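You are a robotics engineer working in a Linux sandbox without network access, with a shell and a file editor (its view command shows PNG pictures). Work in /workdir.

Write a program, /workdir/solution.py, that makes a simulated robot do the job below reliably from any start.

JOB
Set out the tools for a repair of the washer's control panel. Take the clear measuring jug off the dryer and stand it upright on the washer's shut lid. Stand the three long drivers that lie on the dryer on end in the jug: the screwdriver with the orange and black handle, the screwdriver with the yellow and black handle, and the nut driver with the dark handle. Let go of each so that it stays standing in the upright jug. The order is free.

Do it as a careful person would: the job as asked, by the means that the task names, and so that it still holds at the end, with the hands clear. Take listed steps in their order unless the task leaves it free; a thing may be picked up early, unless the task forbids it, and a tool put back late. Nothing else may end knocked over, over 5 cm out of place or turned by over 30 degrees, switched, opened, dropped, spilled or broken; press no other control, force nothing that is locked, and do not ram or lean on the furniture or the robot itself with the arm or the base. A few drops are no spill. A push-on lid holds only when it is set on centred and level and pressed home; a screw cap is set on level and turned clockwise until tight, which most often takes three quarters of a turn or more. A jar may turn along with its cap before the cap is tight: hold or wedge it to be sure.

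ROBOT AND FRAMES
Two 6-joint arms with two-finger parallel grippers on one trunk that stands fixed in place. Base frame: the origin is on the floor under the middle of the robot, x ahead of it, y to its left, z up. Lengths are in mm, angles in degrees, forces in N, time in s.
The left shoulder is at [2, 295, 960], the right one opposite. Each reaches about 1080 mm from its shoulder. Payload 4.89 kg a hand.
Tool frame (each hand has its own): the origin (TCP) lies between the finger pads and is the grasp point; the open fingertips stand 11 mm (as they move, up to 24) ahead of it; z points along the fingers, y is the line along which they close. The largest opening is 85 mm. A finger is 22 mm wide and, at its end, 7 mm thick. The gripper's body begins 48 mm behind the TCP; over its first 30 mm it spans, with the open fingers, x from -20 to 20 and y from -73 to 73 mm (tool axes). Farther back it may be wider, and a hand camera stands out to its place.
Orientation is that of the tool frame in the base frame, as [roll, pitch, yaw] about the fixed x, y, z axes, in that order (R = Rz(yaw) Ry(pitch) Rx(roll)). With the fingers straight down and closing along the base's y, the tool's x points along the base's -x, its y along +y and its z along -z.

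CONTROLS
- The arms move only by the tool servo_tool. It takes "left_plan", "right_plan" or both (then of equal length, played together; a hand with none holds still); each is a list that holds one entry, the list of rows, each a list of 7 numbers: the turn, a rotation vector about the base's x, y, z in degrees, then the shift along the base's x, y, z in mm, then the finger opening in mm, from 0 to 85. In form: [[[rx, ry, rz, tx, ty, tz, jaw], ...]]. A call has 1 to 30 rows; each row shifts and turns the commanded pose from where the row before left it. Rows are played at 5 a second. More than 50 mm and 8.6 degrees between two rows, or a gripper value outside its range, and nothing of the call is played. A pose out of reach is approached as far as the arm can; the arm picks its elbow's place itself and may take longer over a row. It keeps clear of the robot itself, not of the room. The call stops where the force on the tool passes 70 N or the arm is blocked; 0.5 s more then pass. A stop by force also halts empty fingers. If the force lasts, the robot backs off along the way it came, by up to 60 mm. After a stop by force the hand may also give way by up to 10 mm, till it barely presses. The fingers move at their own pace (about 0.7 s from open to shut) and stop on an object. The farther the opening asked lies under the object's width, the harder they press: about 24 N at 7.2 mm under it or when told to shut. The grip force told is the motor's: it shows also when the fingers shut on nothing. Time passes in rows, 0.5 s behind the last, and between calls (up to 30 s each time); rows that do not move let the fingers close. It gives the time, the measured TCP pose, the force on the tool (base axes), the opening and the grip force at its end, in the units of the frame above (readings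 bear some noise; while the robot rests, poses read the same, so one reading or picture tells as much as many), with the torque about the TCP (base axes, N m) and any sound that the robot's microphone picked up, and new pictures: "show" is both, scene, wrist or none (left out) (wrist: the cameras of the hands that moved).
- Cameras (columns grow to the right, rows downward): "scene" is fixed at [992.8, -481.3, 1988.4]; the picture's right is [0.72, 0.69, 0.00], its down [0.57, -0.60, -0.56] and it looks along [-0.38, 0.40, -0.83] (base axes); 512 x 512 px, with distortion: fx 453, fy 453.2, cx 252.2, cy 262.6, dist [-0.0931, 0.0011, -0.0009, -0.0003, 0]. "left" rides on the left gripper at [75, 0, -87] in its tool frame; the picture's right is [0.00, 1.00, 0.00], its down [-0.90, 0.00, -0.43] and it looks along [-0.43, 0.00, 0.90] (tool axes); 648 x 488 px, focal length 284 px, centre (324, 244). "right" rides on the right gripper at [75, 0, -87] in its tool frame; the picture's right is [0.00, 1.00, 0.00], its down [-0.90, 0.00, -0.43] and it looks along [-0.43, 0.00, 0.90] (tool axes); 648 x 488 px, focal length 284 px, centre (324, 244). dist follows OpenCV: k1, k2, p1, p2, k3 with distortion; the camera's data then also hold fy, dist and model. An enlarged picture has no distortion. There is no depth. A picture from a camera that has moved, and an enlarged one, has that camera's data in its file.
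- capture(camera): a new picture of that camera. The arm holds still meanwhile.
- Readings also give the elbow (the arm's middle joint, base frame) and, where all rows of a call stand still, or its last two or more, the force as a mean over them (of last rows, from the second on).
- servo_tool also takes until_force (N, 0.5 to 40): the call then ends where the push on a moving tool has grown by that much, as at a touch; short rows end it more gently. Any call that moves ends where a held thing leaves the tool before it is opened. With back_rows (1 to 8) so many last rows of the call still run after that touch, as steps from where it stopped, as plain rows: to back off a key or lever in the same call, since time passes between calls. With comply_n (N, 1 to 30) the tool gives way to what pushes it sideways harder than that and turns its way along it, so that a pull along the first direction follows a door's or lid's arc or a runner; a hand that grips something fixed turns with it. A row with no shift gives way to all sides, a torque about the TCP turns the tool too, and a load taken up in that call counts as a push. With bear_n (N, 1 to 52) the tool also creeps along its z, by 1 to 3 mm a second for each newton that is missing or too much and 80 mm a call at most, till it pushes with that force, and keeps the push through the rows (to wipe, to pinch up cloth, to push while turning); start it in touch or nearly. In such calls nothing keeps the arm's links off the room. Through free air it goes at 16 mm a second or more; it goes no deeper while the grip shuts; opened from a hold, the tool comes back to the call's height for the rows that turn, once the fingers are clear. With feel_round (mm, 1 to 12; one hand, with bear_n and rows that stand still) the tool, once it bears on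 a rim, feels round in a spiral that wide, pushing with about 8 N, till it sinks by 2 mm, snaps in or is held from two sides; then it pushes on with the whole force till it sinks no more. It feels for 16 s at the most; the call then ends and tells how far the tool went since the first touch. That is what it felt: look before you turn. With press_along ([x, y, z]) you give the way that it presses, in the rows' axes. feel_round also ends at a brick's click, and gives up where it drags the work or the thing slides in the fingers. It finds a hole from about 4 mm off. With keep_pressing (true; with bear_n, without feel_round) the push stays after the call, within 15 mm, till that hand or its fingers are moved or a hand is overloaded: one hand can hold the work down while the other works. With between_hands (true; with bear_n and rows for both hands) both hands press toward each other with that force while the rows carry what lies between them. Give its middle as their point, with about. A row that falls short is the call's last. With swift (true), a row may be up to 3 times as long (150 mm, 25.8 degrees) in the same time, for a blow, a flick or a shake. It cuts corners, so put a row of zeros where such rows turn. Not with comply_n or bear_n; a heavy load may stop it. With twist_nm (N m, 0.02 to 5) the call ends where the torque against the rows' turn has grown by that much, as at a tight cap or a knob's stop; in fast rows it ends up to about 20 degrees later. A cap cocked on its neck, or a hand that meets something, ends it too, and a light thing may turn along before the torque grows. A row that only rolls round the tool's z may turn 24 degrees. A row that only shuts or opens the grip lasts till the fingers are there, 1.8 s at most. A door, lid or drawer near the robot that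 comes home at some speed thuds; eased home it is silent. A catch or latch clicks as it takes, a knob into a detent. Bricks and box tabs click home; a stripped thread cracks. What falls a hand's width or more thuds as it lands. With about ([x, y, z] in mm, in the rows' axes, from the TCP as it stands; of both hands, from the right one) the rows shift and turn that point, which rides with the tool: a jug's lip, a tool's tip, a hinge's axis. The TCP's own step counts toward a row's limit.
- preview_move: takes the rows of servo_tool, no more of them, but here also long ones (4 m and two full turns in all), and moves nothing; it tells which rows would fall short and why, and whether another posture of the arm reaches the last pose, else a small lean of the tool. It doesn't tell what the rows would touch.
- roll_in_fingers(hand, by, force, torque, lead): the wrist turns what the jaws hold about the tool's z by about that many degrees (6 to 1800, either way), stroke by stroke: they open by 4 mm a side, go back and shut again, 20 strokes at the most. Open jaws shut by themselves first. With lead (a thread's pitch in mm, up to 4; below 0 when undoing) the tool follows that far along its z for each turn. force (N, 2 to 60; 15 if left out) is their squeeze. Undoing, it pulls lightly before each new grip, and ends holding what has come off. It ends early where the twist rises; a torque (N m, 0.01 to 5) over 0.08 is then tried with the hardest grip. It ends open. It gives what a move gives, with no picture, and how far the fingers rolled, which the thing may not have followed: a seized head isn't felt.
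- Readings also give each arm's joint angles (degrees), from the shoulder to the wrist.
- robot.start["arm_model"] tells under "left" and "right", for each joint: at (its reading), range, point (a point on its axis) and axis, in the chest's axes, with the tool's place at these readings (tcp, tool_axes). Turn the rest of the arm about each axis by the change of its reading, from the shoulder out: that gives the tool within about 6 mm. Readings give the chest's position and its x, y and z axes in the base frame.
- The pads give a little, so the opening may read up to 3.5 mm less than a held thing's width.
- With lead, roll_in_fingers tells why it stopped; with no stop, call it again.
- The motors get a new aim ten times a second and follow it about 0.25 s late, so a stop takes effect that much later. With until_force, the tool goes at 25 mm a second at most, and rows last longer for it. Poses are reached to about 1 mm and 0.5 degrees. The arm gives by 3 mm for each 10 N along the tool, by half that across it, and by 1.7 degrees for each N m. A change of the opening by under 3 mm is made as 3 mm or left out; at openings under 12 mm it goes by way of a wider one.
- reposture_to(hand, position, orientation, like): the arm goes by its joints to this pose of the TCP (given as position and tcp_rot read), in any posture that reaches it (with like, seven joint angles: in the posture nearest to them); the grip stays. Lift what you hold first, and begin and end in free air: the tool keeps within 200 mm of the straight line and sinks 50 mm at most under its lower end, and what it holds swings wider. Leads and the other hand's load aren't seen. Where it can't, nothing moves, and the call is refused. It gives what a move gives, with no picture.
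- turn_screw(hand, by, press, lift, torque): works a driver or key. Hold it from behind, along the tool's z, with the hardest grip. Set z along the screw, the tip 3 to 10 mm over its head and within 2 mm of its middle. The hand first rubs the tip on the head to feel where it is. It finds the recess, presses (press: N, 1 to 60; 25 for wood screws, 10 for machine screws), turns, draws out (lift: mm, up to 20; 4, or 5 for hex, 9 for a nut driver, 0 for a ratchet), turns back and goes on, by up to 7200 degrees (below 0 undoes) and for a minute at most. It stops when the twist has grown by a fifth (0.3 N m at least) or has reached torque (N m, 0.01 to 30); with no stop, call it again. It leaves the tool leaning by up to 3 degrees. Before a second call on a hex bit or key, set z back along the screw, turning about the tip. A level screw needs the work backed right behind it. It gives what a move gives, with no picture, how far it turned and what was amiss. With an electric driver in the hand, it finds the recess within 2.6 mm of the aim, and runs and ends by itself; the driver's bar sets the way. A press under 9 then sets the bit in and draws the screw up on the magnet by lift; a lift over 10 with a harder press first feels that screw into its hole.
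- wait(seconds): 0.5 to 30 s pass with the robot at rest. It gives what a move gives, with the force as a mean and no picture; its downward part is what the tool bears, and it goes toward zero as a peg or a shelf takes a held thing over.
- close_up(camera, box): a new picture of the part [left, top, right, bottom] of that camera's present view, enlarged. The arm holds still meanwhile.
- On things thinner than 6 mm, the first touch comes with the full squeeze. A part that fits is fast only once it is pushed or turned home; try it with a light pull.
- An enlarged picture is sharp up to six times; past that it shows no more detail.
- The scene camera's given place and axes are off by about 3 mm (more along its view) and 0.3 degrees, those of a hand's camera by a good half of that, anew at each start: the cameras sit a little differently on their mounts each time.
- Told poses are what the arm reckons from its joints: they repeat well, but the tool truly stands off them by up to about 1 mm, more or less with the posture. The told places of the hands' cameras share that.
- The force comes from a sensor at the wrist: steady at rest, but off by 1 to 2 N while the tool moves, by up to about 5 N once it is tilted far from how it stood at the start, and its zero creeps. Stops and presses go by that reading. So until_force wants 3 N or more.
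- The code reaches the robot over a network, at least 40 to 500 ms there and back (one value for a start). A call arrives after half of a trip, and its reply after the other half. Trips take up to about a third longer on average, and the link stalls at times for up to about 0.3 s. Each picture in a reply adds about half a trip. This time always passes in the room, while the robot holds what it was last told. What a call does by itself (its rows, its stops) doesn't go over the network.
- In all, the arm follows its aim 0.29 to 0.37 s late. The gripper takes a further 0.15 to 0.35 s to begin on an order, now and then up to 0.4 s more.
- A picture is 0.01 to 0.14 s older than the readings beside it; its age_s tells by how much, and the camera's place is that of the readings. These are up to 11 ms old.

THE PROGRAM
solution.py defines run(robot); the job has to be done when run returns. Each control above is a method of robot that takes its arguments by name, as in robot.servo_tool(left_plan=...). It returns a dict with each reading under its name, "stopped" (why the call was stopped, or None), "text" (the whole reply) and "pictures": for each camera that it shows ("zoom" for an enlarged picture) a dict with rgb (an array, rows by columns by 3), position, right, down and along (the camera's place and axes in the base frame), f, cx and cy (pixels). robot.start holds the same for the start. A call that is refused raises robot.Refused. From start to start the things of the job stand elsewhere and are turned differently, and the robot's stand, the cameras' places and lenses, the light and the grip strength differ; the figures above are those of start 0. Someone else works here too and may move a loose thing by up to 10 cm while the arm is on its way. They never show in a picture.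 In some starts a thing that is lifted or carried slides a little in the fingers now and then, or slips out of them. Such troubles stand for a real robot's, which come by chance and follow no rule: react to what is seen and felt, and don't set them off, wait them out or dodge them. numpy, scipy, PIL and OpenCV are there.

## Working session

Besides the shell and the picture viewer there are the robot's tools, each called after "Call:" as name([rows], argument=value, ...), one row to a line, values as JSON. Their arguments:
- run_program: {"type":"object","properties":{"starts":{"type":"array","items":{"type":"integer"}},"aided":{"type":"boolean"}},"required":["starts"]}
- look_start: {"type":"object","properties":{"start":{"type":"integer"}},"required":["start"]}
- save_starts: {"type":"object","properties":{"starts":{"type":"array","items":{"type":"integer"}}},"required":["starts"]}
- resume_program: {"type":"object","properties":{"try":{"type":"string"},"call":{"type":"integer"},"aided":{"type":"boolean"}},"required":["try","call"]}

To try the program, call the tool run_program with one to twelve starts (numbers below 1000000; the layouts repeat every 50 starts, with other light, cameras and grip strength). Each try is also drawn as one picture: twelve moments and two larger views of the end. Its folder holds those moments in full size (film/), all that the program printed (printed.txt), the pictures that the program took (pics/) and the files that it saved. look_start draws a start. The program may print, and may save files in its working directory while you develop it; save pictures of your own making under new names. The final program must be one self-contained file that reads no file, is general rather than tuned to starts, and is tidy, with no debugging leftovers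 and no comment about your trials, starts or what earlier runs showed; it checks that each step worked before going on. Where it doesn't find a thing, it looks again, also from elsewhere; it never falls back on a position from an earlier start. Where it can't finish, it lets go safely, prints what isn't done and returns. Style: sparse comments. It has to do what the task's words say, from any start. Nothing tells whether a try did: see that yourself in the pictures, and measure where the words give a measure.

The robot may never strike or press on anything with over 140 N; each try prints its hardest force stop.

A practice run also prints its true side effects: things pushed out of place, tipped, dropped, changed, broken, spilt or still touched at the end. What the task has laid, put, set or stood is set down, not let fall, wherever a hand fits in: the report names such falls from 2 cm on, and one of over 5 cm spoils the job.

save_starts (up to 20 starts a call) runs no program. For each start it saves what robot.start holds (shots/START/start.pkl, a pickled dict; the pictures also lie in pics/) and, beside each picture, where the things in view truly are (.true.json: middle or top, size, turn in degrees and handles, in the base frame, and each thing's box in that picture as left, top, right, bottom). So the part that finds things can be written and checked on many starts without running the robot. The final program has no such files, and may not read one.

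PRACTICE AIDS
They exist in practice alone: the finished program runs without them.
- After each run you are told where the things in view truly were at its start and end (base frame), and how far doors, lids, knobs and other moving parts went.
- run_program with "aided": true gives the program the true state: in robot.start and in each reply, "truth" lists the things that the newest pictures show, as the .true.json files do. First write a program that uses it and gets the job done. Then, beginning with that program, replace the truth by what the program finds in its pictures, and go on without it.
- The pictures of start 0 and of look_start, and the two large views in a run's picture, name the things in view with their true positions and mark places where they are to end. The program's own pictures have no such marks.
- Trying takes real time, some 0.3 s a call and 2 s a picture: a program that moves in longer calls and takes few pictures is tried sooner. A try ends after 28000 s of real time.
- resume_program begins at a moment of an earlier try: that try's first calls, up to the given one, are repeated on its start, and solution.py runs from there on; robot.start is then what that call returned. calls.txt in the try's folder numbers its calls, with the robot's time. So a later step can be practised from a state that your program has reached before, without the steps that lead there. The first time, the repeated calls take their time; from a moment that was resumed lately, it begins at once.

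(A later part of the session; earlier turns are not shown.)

```bash
cd /workdir/dev && cat p2_plan.py
```

```text
# ---------------------------------------------------------------- planning

JUG_JAW, DRIVER_JAW, RELEASE_JAW = 50.0, 60.0, 48.0
APPROACH, JUG_LIFT, JUG_HOP, DRIVER_LIFT, BALANCE = 110.0, 26.0, 56.0, 48.0, 70.0


def joined(*parts):
    return np.concatenate([b[0] for b in parts]), np.concatenate([b[1] for b in parts])


def carried(thing, pose):
    points, radii = thing.balls()
    return pose.local(points), radii


def looking(eye, target):
    """The hand's pose that aims its camera, hanging under it, from the eye at the target."""
    R = frame(target - eye, -UP) @ turn([0, 1, 0], 25.5)
    return Pose(eye - R @ [75, 0, -87], R)


def plan_travel(arm, start, goal, load, obstacles):
    """A way by turns of the joints, raised as far as it has to be."""
    def raised(pose, mm):
        return [pose.moved(mm * UP - 0.4 * mm * unit((pose.p - arm.base) * [1, 1, 0]))] * (mm > 0)

    best, widest = None, 2.0
    home = Pose(arm.base + [400, 130, 470] * arm.mirror, aim(0, 10))
    need = min(30.0, clearance([start, goal], load, obstacles) - 3)
    for via, first, last in sorted(product((0, 1), (0, 60, 130, 210), (0, 60, 130, 210)), key=lambda o: 300 * o[0] + o[1] + o[2]):
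        keys = [start] + raised(start, first) + [home] * via + raised(goal, last) + [goal]
        if arm.solve(keys[1:])[0][:, 2].min() <= 0:
            continue
        path = [q for a, b in zip(keys, keys[1:]) for q in arm.sweep(a, b)]
        links = arm.solve(path)[1]
        gap = min([clearance(path, load, obstacles)] + [o.distance(links).min() - 40 for o in obstacles])
        if gap > need:
            return path
        if gap > widest:
            best, widest = path, gap
    return best


def rim_grasp(jug, where, sense, pitch, camera):
    """One finger inside and one outside the wall, pointing down and along it."""
    out, along = heading(where), sense * heading(where + 90)
    rise = unit(UP + out * (JUG_RIM - JUG_FOOT) / JUG_H)
    z = -np.cos(np.radians(pitch)) * rise + np.sin(np.radians(pitch)) * along
    pads = jug.foot + (JUG_RIM - 3) * out + JUG_H * UP - 21 * rise
    return Pose(pads - 5 * z, frame(z, camera * along)).turned(jug.lean, jug.foot)


def jug_spot(machines):
    """The place on the lid that is farthest in and still easy to reach."""
    corner = machines.lid + [LID[0] + 115, LID[2] + 100, 0]
    spots = [corner + t * (machines.lid - corner) for t in np.linspace(1, 0, 11)]
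    return next((s for s in spots if flat(s - ARM_BASE) < 890), corner)


def jug_routes(jug, goal, machines, others):
    """Ways for the jug's foot, low over the tops; first those that keep off the edges and go round other things."""
    routes = []
    for via in [(jug.foot + goal) / 2, *machines.spots(50)]:
        legs = [np.linspace(a, b, int(flat(b - a) / 10) + 1, endpoint=False) for a, b in ((jug.foot, via), (via, goal))]
        points = np.r_[legs[0], legs[1], goal[None]] * [1, 1, 0] + (DRYER_Z + 15) * UP
        over = np.any([o.distance(points) < JUG_FOOT + 12 for o in others] + [np.zeros(len(points), bool)], 0)
        edge = machines.inside(points, (DRYER[0], WASHER[1] - 90, DRYER[2], WASHER[3])) < 60
        step = (machines.inside(points, DRYER) < 30) & (machines.inside(points, LID) < 30)
        height = np.where(machines.inside(points, LID) > -JUG_FOOT - 20, LID_Z, DRYER_Z) + JUG_LIFT
        height = np.maximum(height, over * (DRYER_Z + JUG_HOP))
        index = np.arange(len(points))
        points[:, 2] = (height - 10 * np.maximum(np.abs(index - index[:, None]) - 1, 0)).max(1)
        routes.append((len(points) + 6 * over.sum() + 4 * edge.sum() + 2 * step.sum(), points))
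    return [points for _, points in sorted(routes, key=lambda o: o[0])]


def jug_grasps(arm, jug, machines, others):
    """Grasps of the jug's wall, best first."""
    hand, options = hand_balls(JUG_JAW), []
    for off, side, sense, pitch, camera in product((40, 55, 70, 85, 100, 115, 128, 145), (-1, 1), (-1, 1),
                                                   (5, 15, 25, 33, 40, 47, 55), (-1, 1)):
        grasp = rim_grasp(jug, jug.yaw + side * off, sense, pitch, camera)
        ends = [grasp.backed(APPROACH), grasp, grasp.moved(JUG_HOP * UP)]
        slack = arm.slack(ends, [machines])
        if slack > 0:
            gap = min(clearance(ends[:2], hand, [machines] + others), clearance(ends[:2], hand, [jug]) + 6)
            if gap > 8:
                options.append((min(gap, 22) + min(slack, 12) - abs(off - 88) / 5 - abs(pitch - 15) / 4 - 4 * camera, grasp))
    return [grasp for _, grasp in sorted(options, key=lambda o: -o[0])]


def plan_jug(arm, jug, machines, others, goal):
    """How to move the jug to the goal: (grasp, way, the hand's pose at the goal)."""
    routes, grasps = jug_routes(jug, goal, machines, others), jug_grasps(arm, jug, machines, others)
    for choice, grasp in product((routes[:3], routes[3:30:3]), grasps[:40]):
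        load, foot = joined(hand_balls(5), carried(jug, grasp)), grasp.local(jug.foot)
        for route, off in product(choice, (0, -15, 15, -30, 30, -45, 45)):
            spin = wrap(bearing(goal - arm.base) + off - bearing(grasp.R[:, 2]))

            def curve(t):
                R = turn(UP, spin * t) @ grasp.R
                return Pose([np.interp(t, np.linspace(0, 1, len(route)), c) for c in route.T] - R @ foot, R)
            down = grasp.turned(turn(UP, spin), jug.foot).moved(goal - jug.foot)
            if arm.slack([down, down.backed(APPROACH)], [machines]) > 3:
                path, room = [curve(0)] + sample(curve, 22), [machines] + others
                if arm.slack([grasp] + path + [down], [machines]) > 0 and \
                        clearance(path, load, room) > min(10, clearance(path[:1], load, room) - 1):
                    return grasp, path, down
    return None


def plan_righting(arm, jug, machines, others, goal):
    """The same for a jug that has fallen over; it is turned upright on the way."""
    for grasp, off in product(jug_grasps(arm, jug, machines, others), (0, -20, 20, -40, 40)):
        upright = grasp.turned(jug.lean.T, jug.foot)
        spin = bearing(goal - arm.base) + off - bearing(upright.R[:, 2])
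        down = upright.turned(turn(UP, spin), jug.foot).moved(goal - jug.foot)
        lifted, above = grasp.moved(JUG_HOP * UP), down.moved(JUG_LIFT * UP)
        if arm.slack([above, down, down.backed(APPROACH)], [machines]) > 3:
            path = plan_travel(arm, lifted, above, joined(hand_balls(5), carried(jug, grasp)), [machines] + others)
            if path:
                return grasp, [lifted] + path, down
    return None


def driver_grasp(driver, at, tilt, camera=1, roll=0.0):
    """Across the handle, the fingers leaning towards the tip by tilt and the camera on the tip's side (1) or not."""
    along = heading(driver.yaw)
    z = turn(along, roll) @ (np.sin(np.radians(tilt)) * along - np.cos(np.radians(tilt)) * UP)
    R = frame(z, camera * along)
    lowest = max(fingertip(jaw) * -z[2] + (jaw / 2 + 6) * abs(R[2, 1]) for jaw in (32, DRIVER_JAW)) + 11 * abs(R[2, 0])
    height = 17.5 - 0.058 * at
    return Pose(driver.at(at) - z * (3.0 + lowest - height) / -z[2], R)


def pick_gap(arm, grasp, machines, others):
    """Room for the hand on its way to a lying driver, or -1 where the arm can't go."""
    ends = [grasp.backed(APPROACH), grasp.backed(40), grasp]
    if arm.slack(ends + [grasp.moved((DRIVER_LIFT + 18) * UP)], [machines]) <= 0:
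        return -1.0
    points, radii = hand_balls(DRIVER_JAW)
    body = points[:, 2] < -45
    if clearance(ends, (points[body], radii[body]), [machines]) < 12:
        return -1.0
    return clearance(ends, (points, radii), others)


def standing_grasp(arm, driver, machines, others, room=7.0):
    """A grasp near the butt from which the driver can be stood in the jug."""
    for tilt in (43, 36, 29):
        grasp = driver_grasp(driver, 31, tilt)
        if pick_gap(arm, grasp, machines, others) > room:
            return grasp
    return None


def hand_for(held, goal, pointing):
    """The hand's pose that puts the held driver at the goal, with the fingers pointing about as given."""
    R = frame(goal.axis, pointing) @ frame(held.axis, UP).T
    return Pose(goal.tip - R @ held.tip, R)


def leaning(kind, jug, towards, back, aside, share):
    """A driver with its tip on the jug's floor, leaning by a share of the way to the rim."""
    depth = JUG_H - JUG_FLOOR
    reach = np.sqrt((JUG_RIM - 3) ** 2 - aside ** 2) + back
    lean = share * (np.arctan2(reach, depth) - np.arcsin((RADIUS_AT_RIM[kind] + 3.5) / np.hypot(reach, depth)))
    up = np.cos(lean) * UP + np.sin(lean) * heading(towards)
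    tip = jug.foot + JUG_FLOOR * UP - back * heading(towards) + aside * heading(towards + 90)
    return Driver(kind, tip + LENGTH[kind] * up, -up)


def entry_length(goal):
    return (JUG_H + 22) / -goal.axis[2]


def insertions(arm, held, jug, standing, room, tried):
    """Ways to stand the held driver in the jug, best first: (goal, the hand's pose there).

    The shafts all pass the jug's middle on the same side, so that they miss each other."""
    ahead = bearing(jug.foot - arm.base)
    hand, radii = hand_balls(RELEASE_JAW), held.balls()[1]
    options = []
    tips = ((5, 4), (6, 9), (8, 14), (13, 18), (22, 24), (13, 0), (13, -7), (22, -17))
    for towards, (rank, (back, aside)), share in product(range(-165, 181, 15), enumerate(tips), (1.0, 0.5)):
        goal = leaning(held.kind, jug, ahead + towards, back, aside, share)
        if any(flat(goal.tip - t.tip) < 12 and flat(goal.butt - t.butt) < 30 for t in tried):
            continue
        points, slides = goal.balls()[0], np.arange(0, entry_length(goal), 12.0)
        way = points - np.multiply.outer(slides, goal.axis)[:, None]
        gap = min([(o.distance(way) - radii).min() for o in standing], default=20.0)
        merit = min(gap, 10) * 3 + 70 * share - 3 * rank
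        if len(standing) < 2:
            merit -= abs(abs(towards) - 62) / 5
        if gap > -4:
            options.append((merit, goal))
    ranked = []
    for merit, goal in sorted(options, key=lambda o: -o[0]):
        if len(ranked) > 150:
            break
        for off in (0, -18, 18, -36, 36, -54, 54):
            final = hand_for(held, goal, heading(ahead + off))
            ends = [final.moved(-goal.axis * 90), final, final.backed(40), final.backed(APPROACH)]
            slack = arm.slack(ends, room)
            if slack > 0:
                gap = min(clearance(ends, hand, standing + room), clearance(ends, hand, [jug]) + 4)
                if gap > 2:
                    ranked.append((merit + min(gap, 18) * 1.5 + min(slack, 8) - abs(off) / 9, goal, final))
    return [(goal, final) for _, goal, final in sorted(ranked, key=lambda o: -o[0])]


def way_down(arm, held, goal, final):
    """From the tip over the mouth, well inside the rim, to just over the floor; tilted back at first where reach is short."""
    mouth = final.moved(-goal.axis * entry_length(goal) + 16 * heading(goal.yaw))
    tip = mouth.place(held.tip)
    sideways = np.cross(final.R[:, 2], UP)
    for tilt in (0, 8, 16, 24, 32, 40):
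        over = mouth.turned(turn(sideways, tilt), tip)
        path = [over] + line(over, final.moved(-goal.axis * 80), 5, held.tip)
        if arm.slack(path) > 2:
            return path + line(path[-1], final.moved(-goal.axis * 20), 4)
    return None


def way_up(arm, start, held, over, obstacles, style):
    """From a level driver beside the jug to one with its tip over the mouth: by a close, a wide or a free swing."""
    load, middle = joined(hand_balls(32), held.balls()), held.at(BALANCE)
    if style == "free":
        return plan_travel(arm, start, over, load, obstacles)
    here, there = start.place(middle), over.place(middle)
    need = min(12.0, clearance([start, over], load, obstacles) - 1)
    choices = {"close": ((0, 35, 70), (0.4, 0.15), (0.8, 0.95, 0.6)), "wide": ((70, 110, 150), (0.0, -0.3), (0.2, 0.5, 0.8))}
    for extra, along, share in product(*choices[style]):
        beside = np.r_[(here + along * (there - here))[:2], there[2] + extra - 10]
        knots = [(share, beside)] + [(1.0, there + extra * UP)] * (extra > 0)
        path = arm.guided(start, over, middle, knots)
        if arm.slack([start] + path, obstacles) > 0 and clearance(path, load, obstacles) > need:
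            return path
    return None


def level_pose(pose, held, middle, yaw):
    """The hand moved and turned about the vertical so that the driver's middle and yaw are as given."""
    turned = pose.turned(turn(UP, yaw - bearing(pose.R @ held.axis)), pose.p)
    return turned.moved(middle - turned.place(held.at(BALANCE)))


def level_way(arm, start, held, keys, machines, obstacles):
    """A way on to the key poses that keeps the driver level, and turns it only well inside a machine's top."""
    load, middle = joined(hand_balls(32), held.balls()), held.at(BALANCE)
    need = min(8.0, clearance([start, keys[-1]], load, obstacles + [machines]) - 1)
    here, there = start.place(middle), keys[0].place(middle)
    extent = LID if machines.inside(there, WASHER) > 0 else DRYER
    spots = [machines.lid + [x, y, there[2] - LID_Z] for x in extent[0] + np.array([85, 150, 220])
             for y in np.linspace(extent[2] + 90, extent[3] - 90, 5)]
    spots.sort(key=lambda s: flat(s - here) + flat(s - there))
    spin = wrap(bearing(keys[0].R @ held.axis) - bearing(start.R @ held.axis))
    onward = [q for a, b in zip(keys, keys[1:]) for q in line(a, b, 30)]
    if arm.slack(keys + onward[::-1], obstacles + [machines]) <= 0 or \
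            clearance(keys + onward, load, obstacles + [machines]) < need:
        return None
    roll = arm.solve([start, keys[0]])[0][:, 5]
    total = min((spin, spin - 360, spin + 360), key=lambda a: abs(a * arm.mirror[1] + roll[1] - roll[0]))
    for spot in [None] + spots:
        first = start.moved((machines.within(np.r_[here[:2], there[2]], extent, 70) if spot is None else spot) - here)
        second = first if spot is None else first.turned(turn(UP, total), spot)
        legs = [(start, first, 0.0), (first, keys[0], total)] if spot is None else \
            [(start, first, 0.0), (first, second, total), (second, keys[0], 0.0)]
        path = [q for a, b, angle in legs for q in line(a, b, 30, middle, angle)]
        if arm.slack([start] + path, obstacles + [machines]) > 0 and clearance(path, load, obstacles + [machines]) > need:
            return path + onward
    return None


def ways_to_jug(arm, start, held, jug, machines, obstacles):
    """Level ways to the jug's side; the gap between the machines is crossed lengthwise, tip first."""
    here = start.place(held.at(BALANCE))
    if here[1] > machines.lid[1] + WASHER[2]:
        yield [start]
    if abs((start.R @ held.axis)[2]) > 0.6:
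        return
    for yaw, dx in ((112, -35), (68, 55), (90, 110), (90, 0), (112, 0), (68, 10), (90, -100), (68, 100), (112, -70), (125, -40),
                    (125, -80), (140, -50)):
        keys = [np.array([jug.foot[0] + dx, machines.lid[1] + y, max(here[2], DRYER_Z + 13 + DRIVER_LIFT)])
                for y in (DRYER[3] - 60, WASHER[2] + 30)]
        poses = [level_pose(start, held, key, yaw) for key in keys]
        if clearance(poses[1:], held.balls(), [jug]) > 18 and keys[0][0] > machines.lid[0] + DRYER[0] + 60:
            path = level_way(arm, start, held, poses, machines, obstacles)
            if path:
                yield path


def entries(arm, held, jug, standing, room, tried):
    """The best ways into the jug: (goal, the hand's pose there, the way down)."""
    found = []
    for goal, final in insertions(arm, held, jug, standing, room, tried):
        down = way_down(arm, held, goal, final) if sum(flat(goal.butt - other.butt) < 35 for other, *_ in found) < 2 else None
        if down and clearance(down, held.balls(), standing) > -4:
            found.append((goal, final, down))
            if len(found) == 6:
                break
    return found


def plan_carry(arm, start, held, jug, standing, machines, others, tried=()):
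    """From a lifted driver to one over the jug's mouth: (goal, the hand's pose there, level way, way up)."""
    room = [machines] + [o for o in others if isinstance(o, Body)]
    ways_in = entries(arm, held, jug, standing, room, tried)
    levels = sorted(ways_to_jug(arm, start, held, jug, machines, others), key=len) if ways_in else []
    for choice, style in product((ways_in[:3], ways_in[3:]), ("close", "wide", "free")):
        for (goal, final, down), level in product(choice, levels + [[start]] * (style == "free")):
            up = way_up(arm, level[-1], held, down[0], [machines] + others, style)
            if up:
                return goal, final, level, up
    return None


def shifting_grasps(arm, driver, machines, others):
    """Grasps near the driver's centre of mass, for laying it down elsewhere."""
    options = []
    for at, tilt, camera, roll in product((62, 40, 24), (0, -14, 14, -28, 28, -42, 42), (1, -1), (0, -13, 13, -22, 22)):
        if tilt * camera > -30:
            grasp = driver_grasp(driver, at, tilt, camera, roll)
            gap = pick_gap(arm, grasp, machines, others)
            if gap > 0:
                slack = arm.slack([grasp.moved(60 * UP)])
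                options.append((min(gap, 14) * 2 + min(slack, 10) - abs(tilt) / 7 - abs(roll) + at / 5, grasp))
    return [grasp for _, grasp in sorted(options, key=lambda o: -o[0])]


def resting_places(driver, machines, others, yaws, tops):
    """Free places on these tops to lay the driver, the nearest first."""
    here, places = driver.at(BALANCE), []
    for extent, top in tops:
        crossing = (here[1] > machines.lid[1] + WASHER[2] - 30) != (top == LID_Z)
        for dx, dy, yaw in product(np.arange(extent[0] + 80, extent[1] - 80, 50), np.arange(extent[2] + 70, extent[3] - 60, 50), yaws):
            x, y, _ = machines.lid + [dx, dy, 0] - BALANCE * heading(yaw)
            goal = Driver.lying(driver.kind, x, y, yaw, top)
            points = goal.balls()[0]
            if machines.inside(points[:5], extent).min() > 55 and machines.inside(points, extent).min() > 10 and \
                    all(o.distance(points).min() > 35 for o in others) and np.linalg.norm(goal.butt - driver.butt) > 30:
                cost = flat(goal.at(BALANCE) - here) + abs(wrap(yaw - driver.yaw)) + abs(wrap(yaw - 90)) + 400 * crossing
                places.append((cost, goal))
    return [goal for _, goal in sorted(places, key=lambda o: o[0])]


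def plan_shift(arm, taker, driver, machines, others, halfway):
    """How the arm lays a driver where the taker can grasp its butt, or halfway: just in the open on the dryer.

    Returns the grasp, the way and the hand's pose at its end."""
    def takeable(goal):
        retakes = [driver_grasp(goal, 62, 0, camera) for camera in (1, -1)] if halfway else [driver_grasp(goal, 31, 43)]
        return any(taker.slack([q.moved(70 * UP), q.backed(APPROACH)]) > 12 and pick_gap(taker, q, machines, others) > 25 for q in retakes)

    grasps = shifting_grasps(arm, driver, machines, others)
    if not grasps:
        return None
    yaws, tops = (range(0, 360, 30), [(DRYER, DRYER_Z)]) if halfway else (range(60, 151, 15), [(DRYER, DRYER_Z), (LID, LID_Z)])
    goals = list(islice(filter(takeable, resting_places(driver, machines, others, yaws, tops)), 40))
    for lift, goal, grasp in product((DRIVER_LIFT, 280.0)[:1 + halfway], goals, grasps[:6] + grasps[6::6]):
        held = driver.held_by(grasp)
        down = level_pose(grasp, held, goal.at(BALANCE), goal.yaw)
        if pick_gap(arm, down, machines, others) > 15:
            lifted = grasp.moved((lift + np.clip(down.p[2] - grasp.p[2], 0, 20)) * UP)
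            above = down.moved([0, 0, lifted.p[2] - down.p[2]])
            if clearance(line(grasp, lifted), joined(hand_balls(32), held.balls()), others) > -2:
                path = level_way(arm, lifted, held, [above], machines, others)
                if path:
                    return grasp, [lifted] + path + line(above, down.moved(DRIVER_LIFT * UP)), down
    return None
```

```bash
cd /workdir/dev && cat p3_vision.py
```

```text
# ---------------------------------------------------------------- seeing

def ramp(values, low, high):
    return np.clip((values - low) / (high - low), 0, 1)


class View:
    """A hand's picture with its camera; what the arms cover in it counts as unseen."""

    def __init__(self, picture, arms):
        self.rgb = np.asarray(picture["rgb"], np.float32)
        self.eye = np.array(picture["position"], float)
        self.axes = np.array([picture[k] for k in ("right", "down", "along")], float).T
        self.focal = np.array([picture["f"], picture.get("fy", picture["f"])], float)
        self.centre = np.array([picture["cx"], picture["cy"]], float) - 0.5
        self.dist = np.array(picture.get("dist", np.zeros(5)), float)
        self.size = self.rgb.shape[1::-1]
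        centres = np.concatenate([arm.centres for arm in arms]) - self.eye
        reach = (centres ** 2).sum(1) - np.concatenate([arm.radii for arm in arms]) ** 2
        ahead = (centres @ self.axes[:, 2] > 0) & (reach > 0)
        covered = (self.rays(4) @ centres[ahead].T > np.sqrt(reach[ahead])).any(-1)
        self.free = cv2.resize(cv2.erode(np.float32(~covered), np.ones((3, 3))), self.size)
        self.maps = {}

    def rays(self, step):
        u, v = np.meshgrid(*[np.arange(step / 2 - 0.5, n, step) for n in self.size])
        bent = (np.stack([u, v], -1) - self.centre) / self.focal
        true = cv2.undistortPoints(bent.reshape(-1, 1, 2), np.eye(3), self.dist).reshape(bent.shape)
        return unit(np.dstack([true, np.ones(u.shape)]) @ self.axes.T)

    def project(self, points):
        d = np.float32(points - self.eye) @ np.float32(self.axes)
        depth = np.maximum(d[..., 2], 1e-3)
        x, y = np.clip(d[..., 0] / depth, -1.7, 1.7), np.clip(d[..., 1] / depth, -1.4, 1.4)
        if self.dist.any():
            k1, k2, p1, p2, k3 = np.float32(self.dist)
            r = np.minimum(x * x + y * y, 2.6)
            gain = 1 + r * (k1 + r * (k2 + r * k3))
            x, y = x * gain + 2 * p1 * x * y + p2 * (r + 2 * x * x), y * gain + p1 * (r + 2 * y * y) + 2 * p2 * x * y
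        return np.stack([x, y], -1) * np.float32(self.focal) + np.float32(self.centre)

    def read(self, image, pixels):
        rows = pixels.reshape(len(pixels), -1, 2)
        return cv2.remap(image, rows, None, cv2.INTER_LINEAR).reshape(pixels.shape[:-1] + image.shape[2:])

    def shows(self, points):
        return self.read(self.free, self.project(np.reshape(points, (1, -1, 3))))[0] > 0.5

    def paints(self, machines):
        """Maps of orange, of yellow, of black and of log light, measured against the white tops."""
        if "paints" not in self.maps:
            tops = machines.spots(20)
            tops = tops[self.shows(tops)]
            white = np.median(self.read(self.rgb, self.project(tops[None]))[0], 0) if len(tops) > 30 else \
                np.full(3, np.percentile(self.rgb, 85))
            r, g, b = np.moveaxis((self.rgb + 1) / np.float32(white + 1), -1, 0)
            light = np.maximum(np.maximum(r, g), b)
            strength, hue = (r - b) / light, (g - b) / (np.abs(r - b) + 0.01)
            vivid = ramp(strength, 0.18, 0.5) * ramp(r, 0.35, 0.6)
            self.maps["paints"] = np.dstack([vivid * ramp(np.abs(hue - 0.32), 0.22, 0.1), vivid * ramp(np.abs(hue - 0.74), 0.24, 0.12),
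                                             ramp(light, 0.66, 0.38) * ramp(np.abs(strength), 0.55, 0.3), np.log(light + 0.05)])
        return self.maps["paints"]

    def edges(self, curves, blur):
        """Per piece of the curves: the steps of light and of green from left to right, of light along it, and its length."""
        if blur not in self.maps:
            light = np.log(self.rgb + 12)
            planes = [cv2.GaussianBlur(p, (0, 0), b) for p, b in ((light.mean(2), blur), (light @ np.float32([-0.6, 1, -0.4]), blur + 0.6))]
            slopes = [cv2.Sobel(p, -1, dx, 1 - dx) * b * 0.31 for p, b in zip(planes, (blur, blur + 0.6)) for dx in (1, 0)]
            self.maps[blur] = np.dstack(slopes) * self.free[..., None]
        pixels = self.project(curves)
        step = pixels[..., 1:, :] - pixels[..., :-1, :]
        length = np.hypot(step[..., 0], step[..., 1]) + 1e-6
        g = self.read(self.maps[blur], (pixels[..., 1:, :] + pixels[..., :-1, :]) / 2)
        tx, ty = step[..., 0] / length, step[..., 1] / length
        return g[..., 1] * tx - g[..., 0] * ty, g[..., 3] * tx - g[..., 2] * ty, g[..., 0] * tx + g[..., 1] * ty, length


def climb(score, start, spread, rounds=12, count=110):
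    """Climbs a score of many parameter rows at once; returns the best row and its score."""
    random = np.random.default_rng(0)
    best, shape = np.array(start, float), np.diag(np.array(spread, float))
    for _ in range(rounds):
        rows = np.vstack([best, best + random.standard_normal((count, len(best))) @ shape.T])
        values = score(rows)
        order = np.argsort(-values)[:count // 9]
        steps, best = rows[order] - best, rows[order[0]]
        shape = np.linalg.cholesky(0.55 * steps.T @ steps / len(order) + 0.25 * shape @ shape.T)
    return best, float(values.max())


def peaks(score, rows, apart, count):
    """The best rows that differ from each other by more than `apart` in some parameter."""
    values = np.concatenate([score(part) for part in np.array_split(rows, len(rows) // 1500 + 1)])
    found = []
    while len(found) < count and values.max() > -np.inf:
        found.append(rows[values.argmax()])
        values[(np.abs(rows - found[-1]) <= apart).all(1)] = -np.inf
    return found


def grid(*ranges):
    return np.stack(np.meshgrid(*[np.arange(*r, dtype=float) for r in ranges]), -1).reshape(-1, len(ranges))


def find_machines(views):
    """Fits the edges of the two white tops and of the lid; returns the machines and how well they fit."""
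    def edge(x0, y0, x1, y1, z=DRYER_Z - 3):
        return np.linspace([x0, y0, z], [x1, y1, z], 21)[1:-1]
    curves = [edge(LID[0], LID[2], LID[0], -110, LID_Z), edge(LID[0], 110, LID[0], LID[3], LID_Z),
              edge(DRYER[0] + 5, DRYER[2], DRYER[0] + 5, DRYER[3])]
    for x0, x1, y0, y1 in (DRYER, WASHER):
        curves += [edge(x1, y0, x0, y0), edge(x0, y1, x1, y1), edge(x1, y1, x1, y0), edge(x1 + 9, y0, x1 + 9, y1)]
    curves, size = np.array(curves), np.array([0.25, 0.25, 0.4] + [0.4, 0.4, 0.12, 0.12] * 2)[:, None]

    def score(rows, blur):
        total = 0.0
        for view in views:
            step, _, along, _ = view.edges(curves + np.c_[rows, 0 * rows[:, 0]][:, None, None], blur)
            total += (np.tanh(step / size) - 0.5 * np.tanh(np.abs(along) / size)).mean((1, 2))
        return total
    seeds = peaks(lambda rows: score(rows, 2.5), grid((540, 900, 7), (100, 760, 7)), 25, 5)
    best, fit = max((climb(lambda rows: score(rows, 1.5), s, (5, 5), 6, 45) for s in seeds), key=lambda o: o[1])
    return Machines(np.r_[best, LID_Z]), fit


def jug_outline(eyes):
    """In the jug's own axes, for eyes at these places: its outline with the inside on the left, then the rest of rim and foot."""
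    wall = JUG_FOOT + (JUG_RIM - JUG_FOOT) * eyes[:, 2:] / JUG_H
    half = np.degrees(np.arccos(np.clip(wall / np.hypot(eyes[:, :1], eyes[:, 1:2]), -0.999, 0.999)))
    near = np.degrees(np.arctan2(eyes[:, 1:2], eyes[:, :1]))
    t, one = np.linspace(0, 1, 17), np.ones(17)
    front, back = half * (2 * t - 1), half + (360 - 2 * half) * t
    over_foot, over_rim = eyes[:, 2:] > 0, eyes[:, 2:] > JUG_H
    angles = [np.where(over_foot, front, back[:, ::-1]), half * one, -half * one, np.where(over_rim, back, front[:, ::-1]),
              np.where(over_rim, front, back), np.where(over_foot, back, front)]
    rise = (JUG_H - 14) * t
    z = np.array([1.5 * one, 8 + rise, JUG_H - 6 - rise, (JUG_H - 1) * one, (JUG_H - 1) * one, 3 * one])[..., None]
    return (JUG_FOOT + (JUG_RIM - JUG_FOOT) * z / JUG_H) * heading(near[:, None] + np.stack(angles, 1)) + z * UP


def handle_outline(eyes, yaws):
    """Likewise both edges of the jug's handle."""
    spine = np.r_[[[63, 133], [70, 133], [79, 133], [87, 131], [93, 125]], np.linspace([95, 117], [92, 29], 8)]
    out, side = heading(yaws)[:, None], heading(yaws + 90)[:, None]
    points = spine[:, :1] * out + spine[:, 1:] * UP
    normal = unit(np.cross(points - eyes[:, None], np.gradient(points, axis=1)))
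    offset = normal * (4.9 + 6.6 * np.abs((normal * side).sum(-1, keepdims=True)))
    return np.stack([points + offset, (points - offset)[:, ::-1]], 1)


def jug_fit(views, feet, leans, yaws=None, blur=1.0):
    """How well jugs, or with yaws their handles, match the views that show them; agreeing views add to it.

    The plastic is greenish, and darker or lighter than what lies behind it, as the light falls."""
    total, shown = 0.0, 0.0
    for view in views:
        eyes = np.einsum("ni,nij->nj", view.eye - feet, leans)
        curves = jug_outline(eyes) if yaws is None else handle_outline(eyes, yaws)
        curves = feet[:, None, None] + curves @ leans.transpose(0, 2, 1)[:, None]
        light, green, along, length = view.edges(curves, blur)
        faint = 0.5 * np.tanh(np.abs(light) / 0.07) - 0.4 * np.tanh(np.abs(along) / 0.07)
        tinted = faint - 0.7 * np.tanh(green / 0.008) * ramp(np.abs(green), 0.07, 0.035) + np.multiply.outer([0.3, -0.2], np.tanh(light / 0.07))
        if yaws is None:
            tinted[:, :, 4:] = faint[:, 4:]
            total += (tinted * length).sum((2, 3)).max(0) / (length[:, :4].sum((1, 2)) + 40)
        else:
            one, other = tinted[:, :, 0], tinted[:, :, 1, ::-1]
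            total += ((np.minimum(one, other) + 0.15 * (one + other)) * length[:, 0]).sum(2).max(0) / (length[:, 0].sum(1) + 15)
        shown += view.read(view.free, view.project(curves[:, :4, ::4])).mean((1, 2))
    return 1.5 * total / (np.maximum(shown, 1) + 0.5)


def find_handle(views, foot, lean):
    """The yaw of the jug's handle, and by how much it fits better than any other."""
    yaws = np.arange(-180, 180, 1.5)
    feet = foot + 1.5 * np.r_[heading(np.arange(0, 360, 60.0)), np.zeros((1, 3))]
    fits = [jug_fit([v], np.repeat(feet, len(yaws), 0), lean[None], np.tile(yaws, len(feet))) for v in views]
    fits = np.linalg.norm(np.reshape(fits, (len(views), len(feet), -1)).max(1).clip(0), axis=0)
    yaw = yaws[fits.argmax()]
    return yaw, fits.max() - fits[np.abs(wrap(yaws - yaw)) > 30].max()


def find_jug(views, machines, near=None, reach=130.0):
    """The upright jug that fits the views best, on either machine or near a point; how well it fits, and how plain its handle is."""
    def feet(rows):
        points = np.c_[rows, 0 * rows[:, 0]]
        return points + np.outer(np.maximum(machines.top(points), DRYER_Z), UP)

    def score(rows, blur=1.0):
        return jug_fit(views, feet(rows), np.eye(3)[None], blur=blur)

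    rows = machines.lid[:2] + grid((WASHER[0] + 20, DRYER[1] - 40, 7), (DRYER[2] + 20, WASHER[3] - 20, 7))
    if near is not None:
        rows = near[:2] + grid((-reach, reach + 1, 4), (-reach, reach + 1, 4))
    seeds = peaks(lambda r: score(r, 2.2), rows, 14, 6)
    spot, fit = max((climb(score, s, (4, 4), 6, 45) for s in seeds), key=lambda o: o[1])
    foot = feet(spot[None])[0]
    yaw, plain = find_handle(views, foot, np.eye(3))
    return Jug(foot, yaw), fit, plain


def find_fallen(views, machines):
    """Like find_jug, for a jug that may lean or lie any way."""
    def placed(rows):
        leans = Rotation.from_rotvec(np.cross(UP, np.c_[np.radians(rows[:, 3:]), 0 * rows[:, 0]])).as_matrix()
        return rows[:, :3] - JUG_H / 2 * leans[:, :, 2], leans

    tilts = grid((-90, 91, 15), (-90, 91, 15))
    tilts, spots = tilts[np.hypot(*tilts.T) < 97], machines.spots(14, 32)
    spots = spots[machines.inside(spots, (WASHER[0], DRYER[1], DRYER[2], WASHER[3])) > 25]
    rows = np.c_[np.repeat(spots, len(tilts), 0), np.tile(tilts, (len(spots), 1))]
    rows[:, 2] = np.maximum(machines.top(rows), DRYER_Z) + np.interp(np.hypot(*rows[:, 3:].T), (0, 30, 85), (72, 78, 52))
    seeds = peaks(lambda r: jug_fit(views, *placed(r), blur=3.0), rows, (45, 45, 99, 50, 50), 24)
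    seeds = [climb(lambda r: jug_fit(views, *placed(r), blur=2.2), s, (7, 7, 9, 7, 7), 8, 63)[0] for s in seeds]
    best, fit = max((climb(lambda r: jug_fit(views, *placed(r)), s, (3, 3, 3, 3, 3), 8, 63) for s in seeds), key=lambda o: o[1])
    foot, lean = [a[0] for a in placed(best[None])]
    yaw, plain = find_handle(views, foot, lean)
    return Jug(foot, yaw, lean), fit, plain


def driver_fit(view, machines, kind, butts, axes):
    """How well drivers at these places match a view: the handle's outline, its colour bands, the shaft and the tip."""
    size, length = HANDLE[kind], LENGTH[kind]
    paint, paints = ("orange", "yellow", "dark").index(kind), view.paints(machines)
    butts, axes = np.float32(butts)[:, None], np.float32(axes)[:, None]

    def station(mm):
        points = butts + np.float32(mm)[:, None] * axes
        ray = unit(points - np.float32(view.eye))
        across = unit(np.cross(axes, ray))
        return points, np.cross(ray, across), across

    def look(points):
        pixels = view.project(points)
        return view.read(paints, pixels), view.read(view.free, pixels)

    share = np.array([0.21, 0.3, 0.39, 0.48, 0.57, 0.66, 0.73, 0.86, 0.92])
    radius = np.interp(share, (0.15, 0.5, 0.62, 0.72, 0.79, 0.86, 0.93), (16.2, 16, 15, 13.2, 11.8, 12.6, 13))
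    rim = [(10, 10, 6, a, paint) for a in (110, 140, 180, -140, -110)] + [(size - 7, 7, 6, a, paint) for a in (-60, -25, 25, 60)]
    rim += [(s * size, r, 0, a, paint if s > 0.8 else 2) for s, r in zip(share, radius) for a in (-90, 90)]
    mm, ball, disc, angle, channel = np.array(rim).T
    points, along, across = station(mm)
    out = np.cos(np.radians(angle))[:, None] * along + np.sin(np.radians(angle))[:, None] * across
    points = points + ball[:, None] * out + disc[:, None] * unit(out - (out * axes).sum(-1, keepdims=True) * axes + 1e-6)
    seen, free = look(points[:, :, None] + out[:, :, None] * np.array([-4.5, -1.4, 1.4, 4.0])[:, None])
    step = 0.5 * np.tanh(np.abs(seen[..., 2, 3] - seen[..., 1, 3]) / 0.25) + 0.5 * np.tanh(np.abs(seen[..., 3, 3] - seen[..., 0, 3]) / 0.4)
    step *= 0.45 + 0.55 * ramp(seen[..., 3, 3], -1.1, -0.7)
    black = (seen[..., :2, 2].mean(-1) * (0.25 + step) - 0.3 - seen[..., 0, :2].sum(-1)) * free.min(-1)
    outline = np.where(channel == 2, black, 1.4 * seen[..., :2, paint].mean(-1) - seen[..., 2:, paint].mean(-1) - 0.3)
    weight = np.where((mm < 0.2 * size) | (mm > 0.8 * size), 1.6, 1.0)
    total = (outline * weight).sum(1) / weight.sum()

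    if paint < 2:
        points, along, across = station([0.15 * size + d for d in (-5, -1.6, 1.6, 5)] + [0.79 * size - d for d in (-5, -1.6, 1.6, 5)])
        front = np.cross(axes, across)
        sides = 0.7 * front[:, :, None] + 0.7 * across[:, :, None] * np.array([-1, 1])[:, None]
        seen, _ = look(points[:, :, None] + np.repeat([16, 12], 4)[:, None, None] * sides)
        total = 0.75 * total + 0.25 * ((seen[..., paint] - seen[..., 2]).mean(-1) * np.tile([1, 1, -1, -1], 2)).mean(1)

    mm = np.r_[np.linspace(size + 8, length - 14, 9), length - 7, length - 2, length + 3, length + 8]
    radius = np.where(mm > length - 20, 6.5, 3.8) if paint == 2 else np.full(len(mm), 3.0)
    points, _, across = station(mm)
    offsets = np.c_[np.outer(radius, [-0.6, 0, 0.6]), -radius - 2.6, radius + 2.6]
    seen, free = look(points[:, :, None] + offsets[..., None] * across[:, :, None])
    core, beside = seen[..., :3, 3], seen[..., 3:, 3]
    ridge = np.maximum(beside.min(-1) - core.min(-1), core.max(-1) - beside.max(-1))
    ridge = np.tanh(np.maximum(ridge, 0) / 0.25) * free.min(-1) * (0.35 + 0.65 * ramp(beside.min(-1), -1.1, -0.7))
    return 0.65 * total + 0.35 * ridge @ np.r_[np.ones(11), -1, -1] / 11


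def resting(kind, machines, rows):
    """Butts and axes of lying drivers, from the handle's x, y, the yaw, and what is added to the height and the slope."""
    middle, along = np.c_[rows[:, :2], 0 * rows[:, 0]], heading(rows[:, 2])
    mm = np.array([-20, 0, 20, 60, 90, 120, LENGTH[kind] - 52])
    tops = machines.top(middle[:, None] + mm[:, None] * along[:, None])
    middle[:, 2] = np.maximum(tops[:, :3].max(1), DRYER_Z) + 15 + rows[:, 3]
    slope = np.maximum(((tops[:, 3:] + (7 if kind == "dark" else 4) - middle[:, 2:]) / mm[3:]).max(1), -0.06)
    axes = unit(along + np.outer(slope + rows[:, 4], UP))
    return middle - 50 * axes, axes


def borne(machines, butts, axes):
    """From 0 to 1: whether something lies under the driver on both sides of its centre of mass."""
    points = butts[:, None] + np.array([10, 35, 60, 80, 55, 80, 130, 190])[:, None] * axes[:, None]
    inside = np.maximum(machines.inside(points, DRYER), machines.inside(points, WASHER))
    return ramp(np.minimum(inside[:, :4].max(1), inside[:, 4:].max(1)), -8, 3)


def find_lying(views, machines, kind, near=None, reach=130.0):
    """Places where this driver may lie on the machines, best first, with how well each fits."""
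    def score(rows):
        rows = np.c_[rows, np.zeros((len(rows), 5 - rows.shape[1]))]
        butts, axes = resting(kind, machines, rows)
        fits = [driver_fit(v, machines, kind, butts, axes) for v in views]
        unusual = 0.1 * np.tanh((rows[:, 3:] / [9, 0.12]) ** 2).sum(1) + 0.4 * (1 - borne(machines, butts, axes))
        return 0.5 * (np.max(fits, 0) + np.mean(fits, 0)) - unusual

    spots = machines.spots(7, 45) + 15 * UP
    if near is not None:
        spots = spots[np.hypot(*(spots - near)[:, :2].T) < reach]
    likely = np.zeros(len(spots))
    for view in views if len(spots) else []:
        pixels = view.project(spots[:, None, None] + np.array([6, 40])[:, None, None] * heading(np.arange(0, 360, 22.5)))
        seen = view.read(view.paints(machines), pixels)
        black = (seen[:, 0, :, 2] * view.read(view.free, pixels[:, 0])).mean(1)
        around = 1 - seen[:, 1, :, 2].mean(1) if kind == "dark" else seen[:, 1, :, list(LENGTH).index(kind)].max(1)
        likely = np.maximum(likely, black * (0.15 + around))
    likely *= ramp(np.maximum(machines.inside(spots, DRYER), machines.inside(spots, WASHER)), -60, 0)
    spots = spots[np.argsort(-likely)[:min(320, (likely > 0.15).sum())]]
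    if not len(spots):
        return []
    rows = np.c_[np.repeat(spots[:, :2], 40, 0), np.tile(np.arange(0, 360, 9.0), len(spots))]
    fits = [climb(score, s, (5, 5, 4), 7, 63) for s in peaks(score, rows, (25, 25, 40), 10)]
    found = []
    for row, fit in sorted(fits, key=lambda o: -o[1])[:3]:
        row = np.r_[row, 0, 0]
        raised, better = climb(score, row, (3, 3, 1.2, 2, 0.03))
        propped = better > fit + 0.05 and (raised[3] > 6 or abs(raised[4]) > 0.13)
        butts, axes = resting(kind, machines, (raised if propped else row)[None])
        found.append((Driver(kind, butts[0], axes[0]), better))
    return sorted(found, key=lambda o: -o[1])


def find_held(views, machines, held, pose):
    """The held driver in the tool frame, after it may have slid or swung between the pads; and how well it fits."""
    pinch = -held.butt @ held.axis
    ways = np.array([held.axis, unit(np.cross(held.axis, [0, 1, 0])), [0, 1, 0]])

    def drivers(rows):
        axes = unit(held.axis + np.radians(rows[:, 3:]) @ ways[1:])
        return held.at(pinch) + rows[:, :3] @ ways - pinch * axes, axes

    def score(rows):
        butts, axes = drivers(rows)
        fits = [driver_fit(v, machines, held.kind, pose.place(butts), axes @ pose.R.T) for v in views]
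        return np.mean(fits, 0) - 0.02 * np.log1p((rows / [8, 3, 1.5, 5, 1.5]) ** 2).sum(1)

    seeds = peaks(score, grid((-12, 25, 3), (-6, 7, 3), (0, 1), (-30, 31, 1.5), (0, 1)), (4, 4, 1, 4, 1), 3)
    best, fit = max((climb(score, s, (2, 2, 0.7, 1.2, 0.7)) for s in seeds), key=lambda o: o[1])
    midway = best * [1, 1, 0, 1, 0]  # the pads centre it; what shows to the side is the cameras' error
    return Driver(held.kind, *[a[0] for a in drivers(midway[None])]), fit


def find_standing(views, machines, kind, jug, last=None):
    """This driver standing in the jug, from where it meets the floor and the rim; and how well it fits."""
    def drivers(rows):
        tips = jug.foot + np.c_[rows[:, :2], JUG_FLOOR + np.abs(rows[:, 4])]
        axes = unit(tips - jug.foot - np.c_[rows[:, 2:4], np.full(len(rows), JUG_H)])
        return tips - LENGTH[kind] * axes, axes

    def score(rows):
        butts, axes = drivers(rows)
        fits = [driver_fit(v, machines, kind, butts, axes) for v in views]
        outside = np.maximum(np.hypot(*rows[:, :2].T) - JUG_FOOT + 4, 0) + np.maximum(np.hypot(*rows[:, 2:4].T) - JUG_RIM + 12, 0)
        moved = 0 if last is None else np.log1p((((butts + LENGTH[kind] * axes - last.tip) / 10) ** 2).sum(1)) + \
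            np.log1p((((butts - last.butt) / 20) ** 2).sum(1))
        return 0.5 * (np.max(fits, 0) + np.mean(fits, 0)) - 0.02 * outside - 0.004 * np.abs(rows[:, 4]) - 0.02 * moved

    rows = grid((-40, 41, 10), (-40, 41, 10), (0, 360, 6), (34, 47, 9), (0, 1))
    rows[:, 2:4] = rows[:, 3:4] * heading(rows[:, 2])[:, :2]
    seeds = peaks(score, rows[np.hypot(*rows[:, :2].T) < 45], (15, 15, 8, 8, 1), 4)
    if last is not None:
        seeds.append(np.r_[(last.tip - jug.foot)[:2], (last.at(LENGTH[kind] - 148) - jug.foot)[:2], 0])
    best, fit = max((climb(score, s, (5, 5, 2.5, 2.5, 2)) for s in seeds), key=lambda o: o[1])
    return Driver(kind, *[a[0] for a in drivers(best[None])]), fit


def find_clutter(view, machines, drivers):
    """Coloured things on the dryer that are none of the drivers."""
    x, y = np.meshgrid(np.arange(DRYER[0] + 6, DRYER[1] - 6, 3), np.arange(DRYER[2] + 6, DRYER[3] - 6, 3))
    points = np.dstack([x + machines.lid[0], y + machines.lid[1], np.full(x.shape, DRYER_Z + 15)])
    coloured = view.read(view.paints(machines), view.project(points))[..., :2].sum(-1) > 0.35
    for driver in drivers:
        coloured &= driver.distance(points) > 5
    labels, count = ndimage.label(ndimage.binary_opening(coloured, np.ones((4, 4))))
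    found = []
    for blob in (points[labels == n] for n in range(1, count + 1)):
        middle, sides, angle = cv2.minAreaRect(np.float32(blob[:, :2]))
        if len(blob) > 150 and min(sides) > 25:
            middle, half = np.r_[middle, blob[0, 2]], heading(angle + 90.0 * (sides[1] > sides[0])) * (np.ptp(sides) / 2 + 3)
            found.append(Clutter(middle - half, middle + half, min(sides) / 2 + 4))
    return found
```

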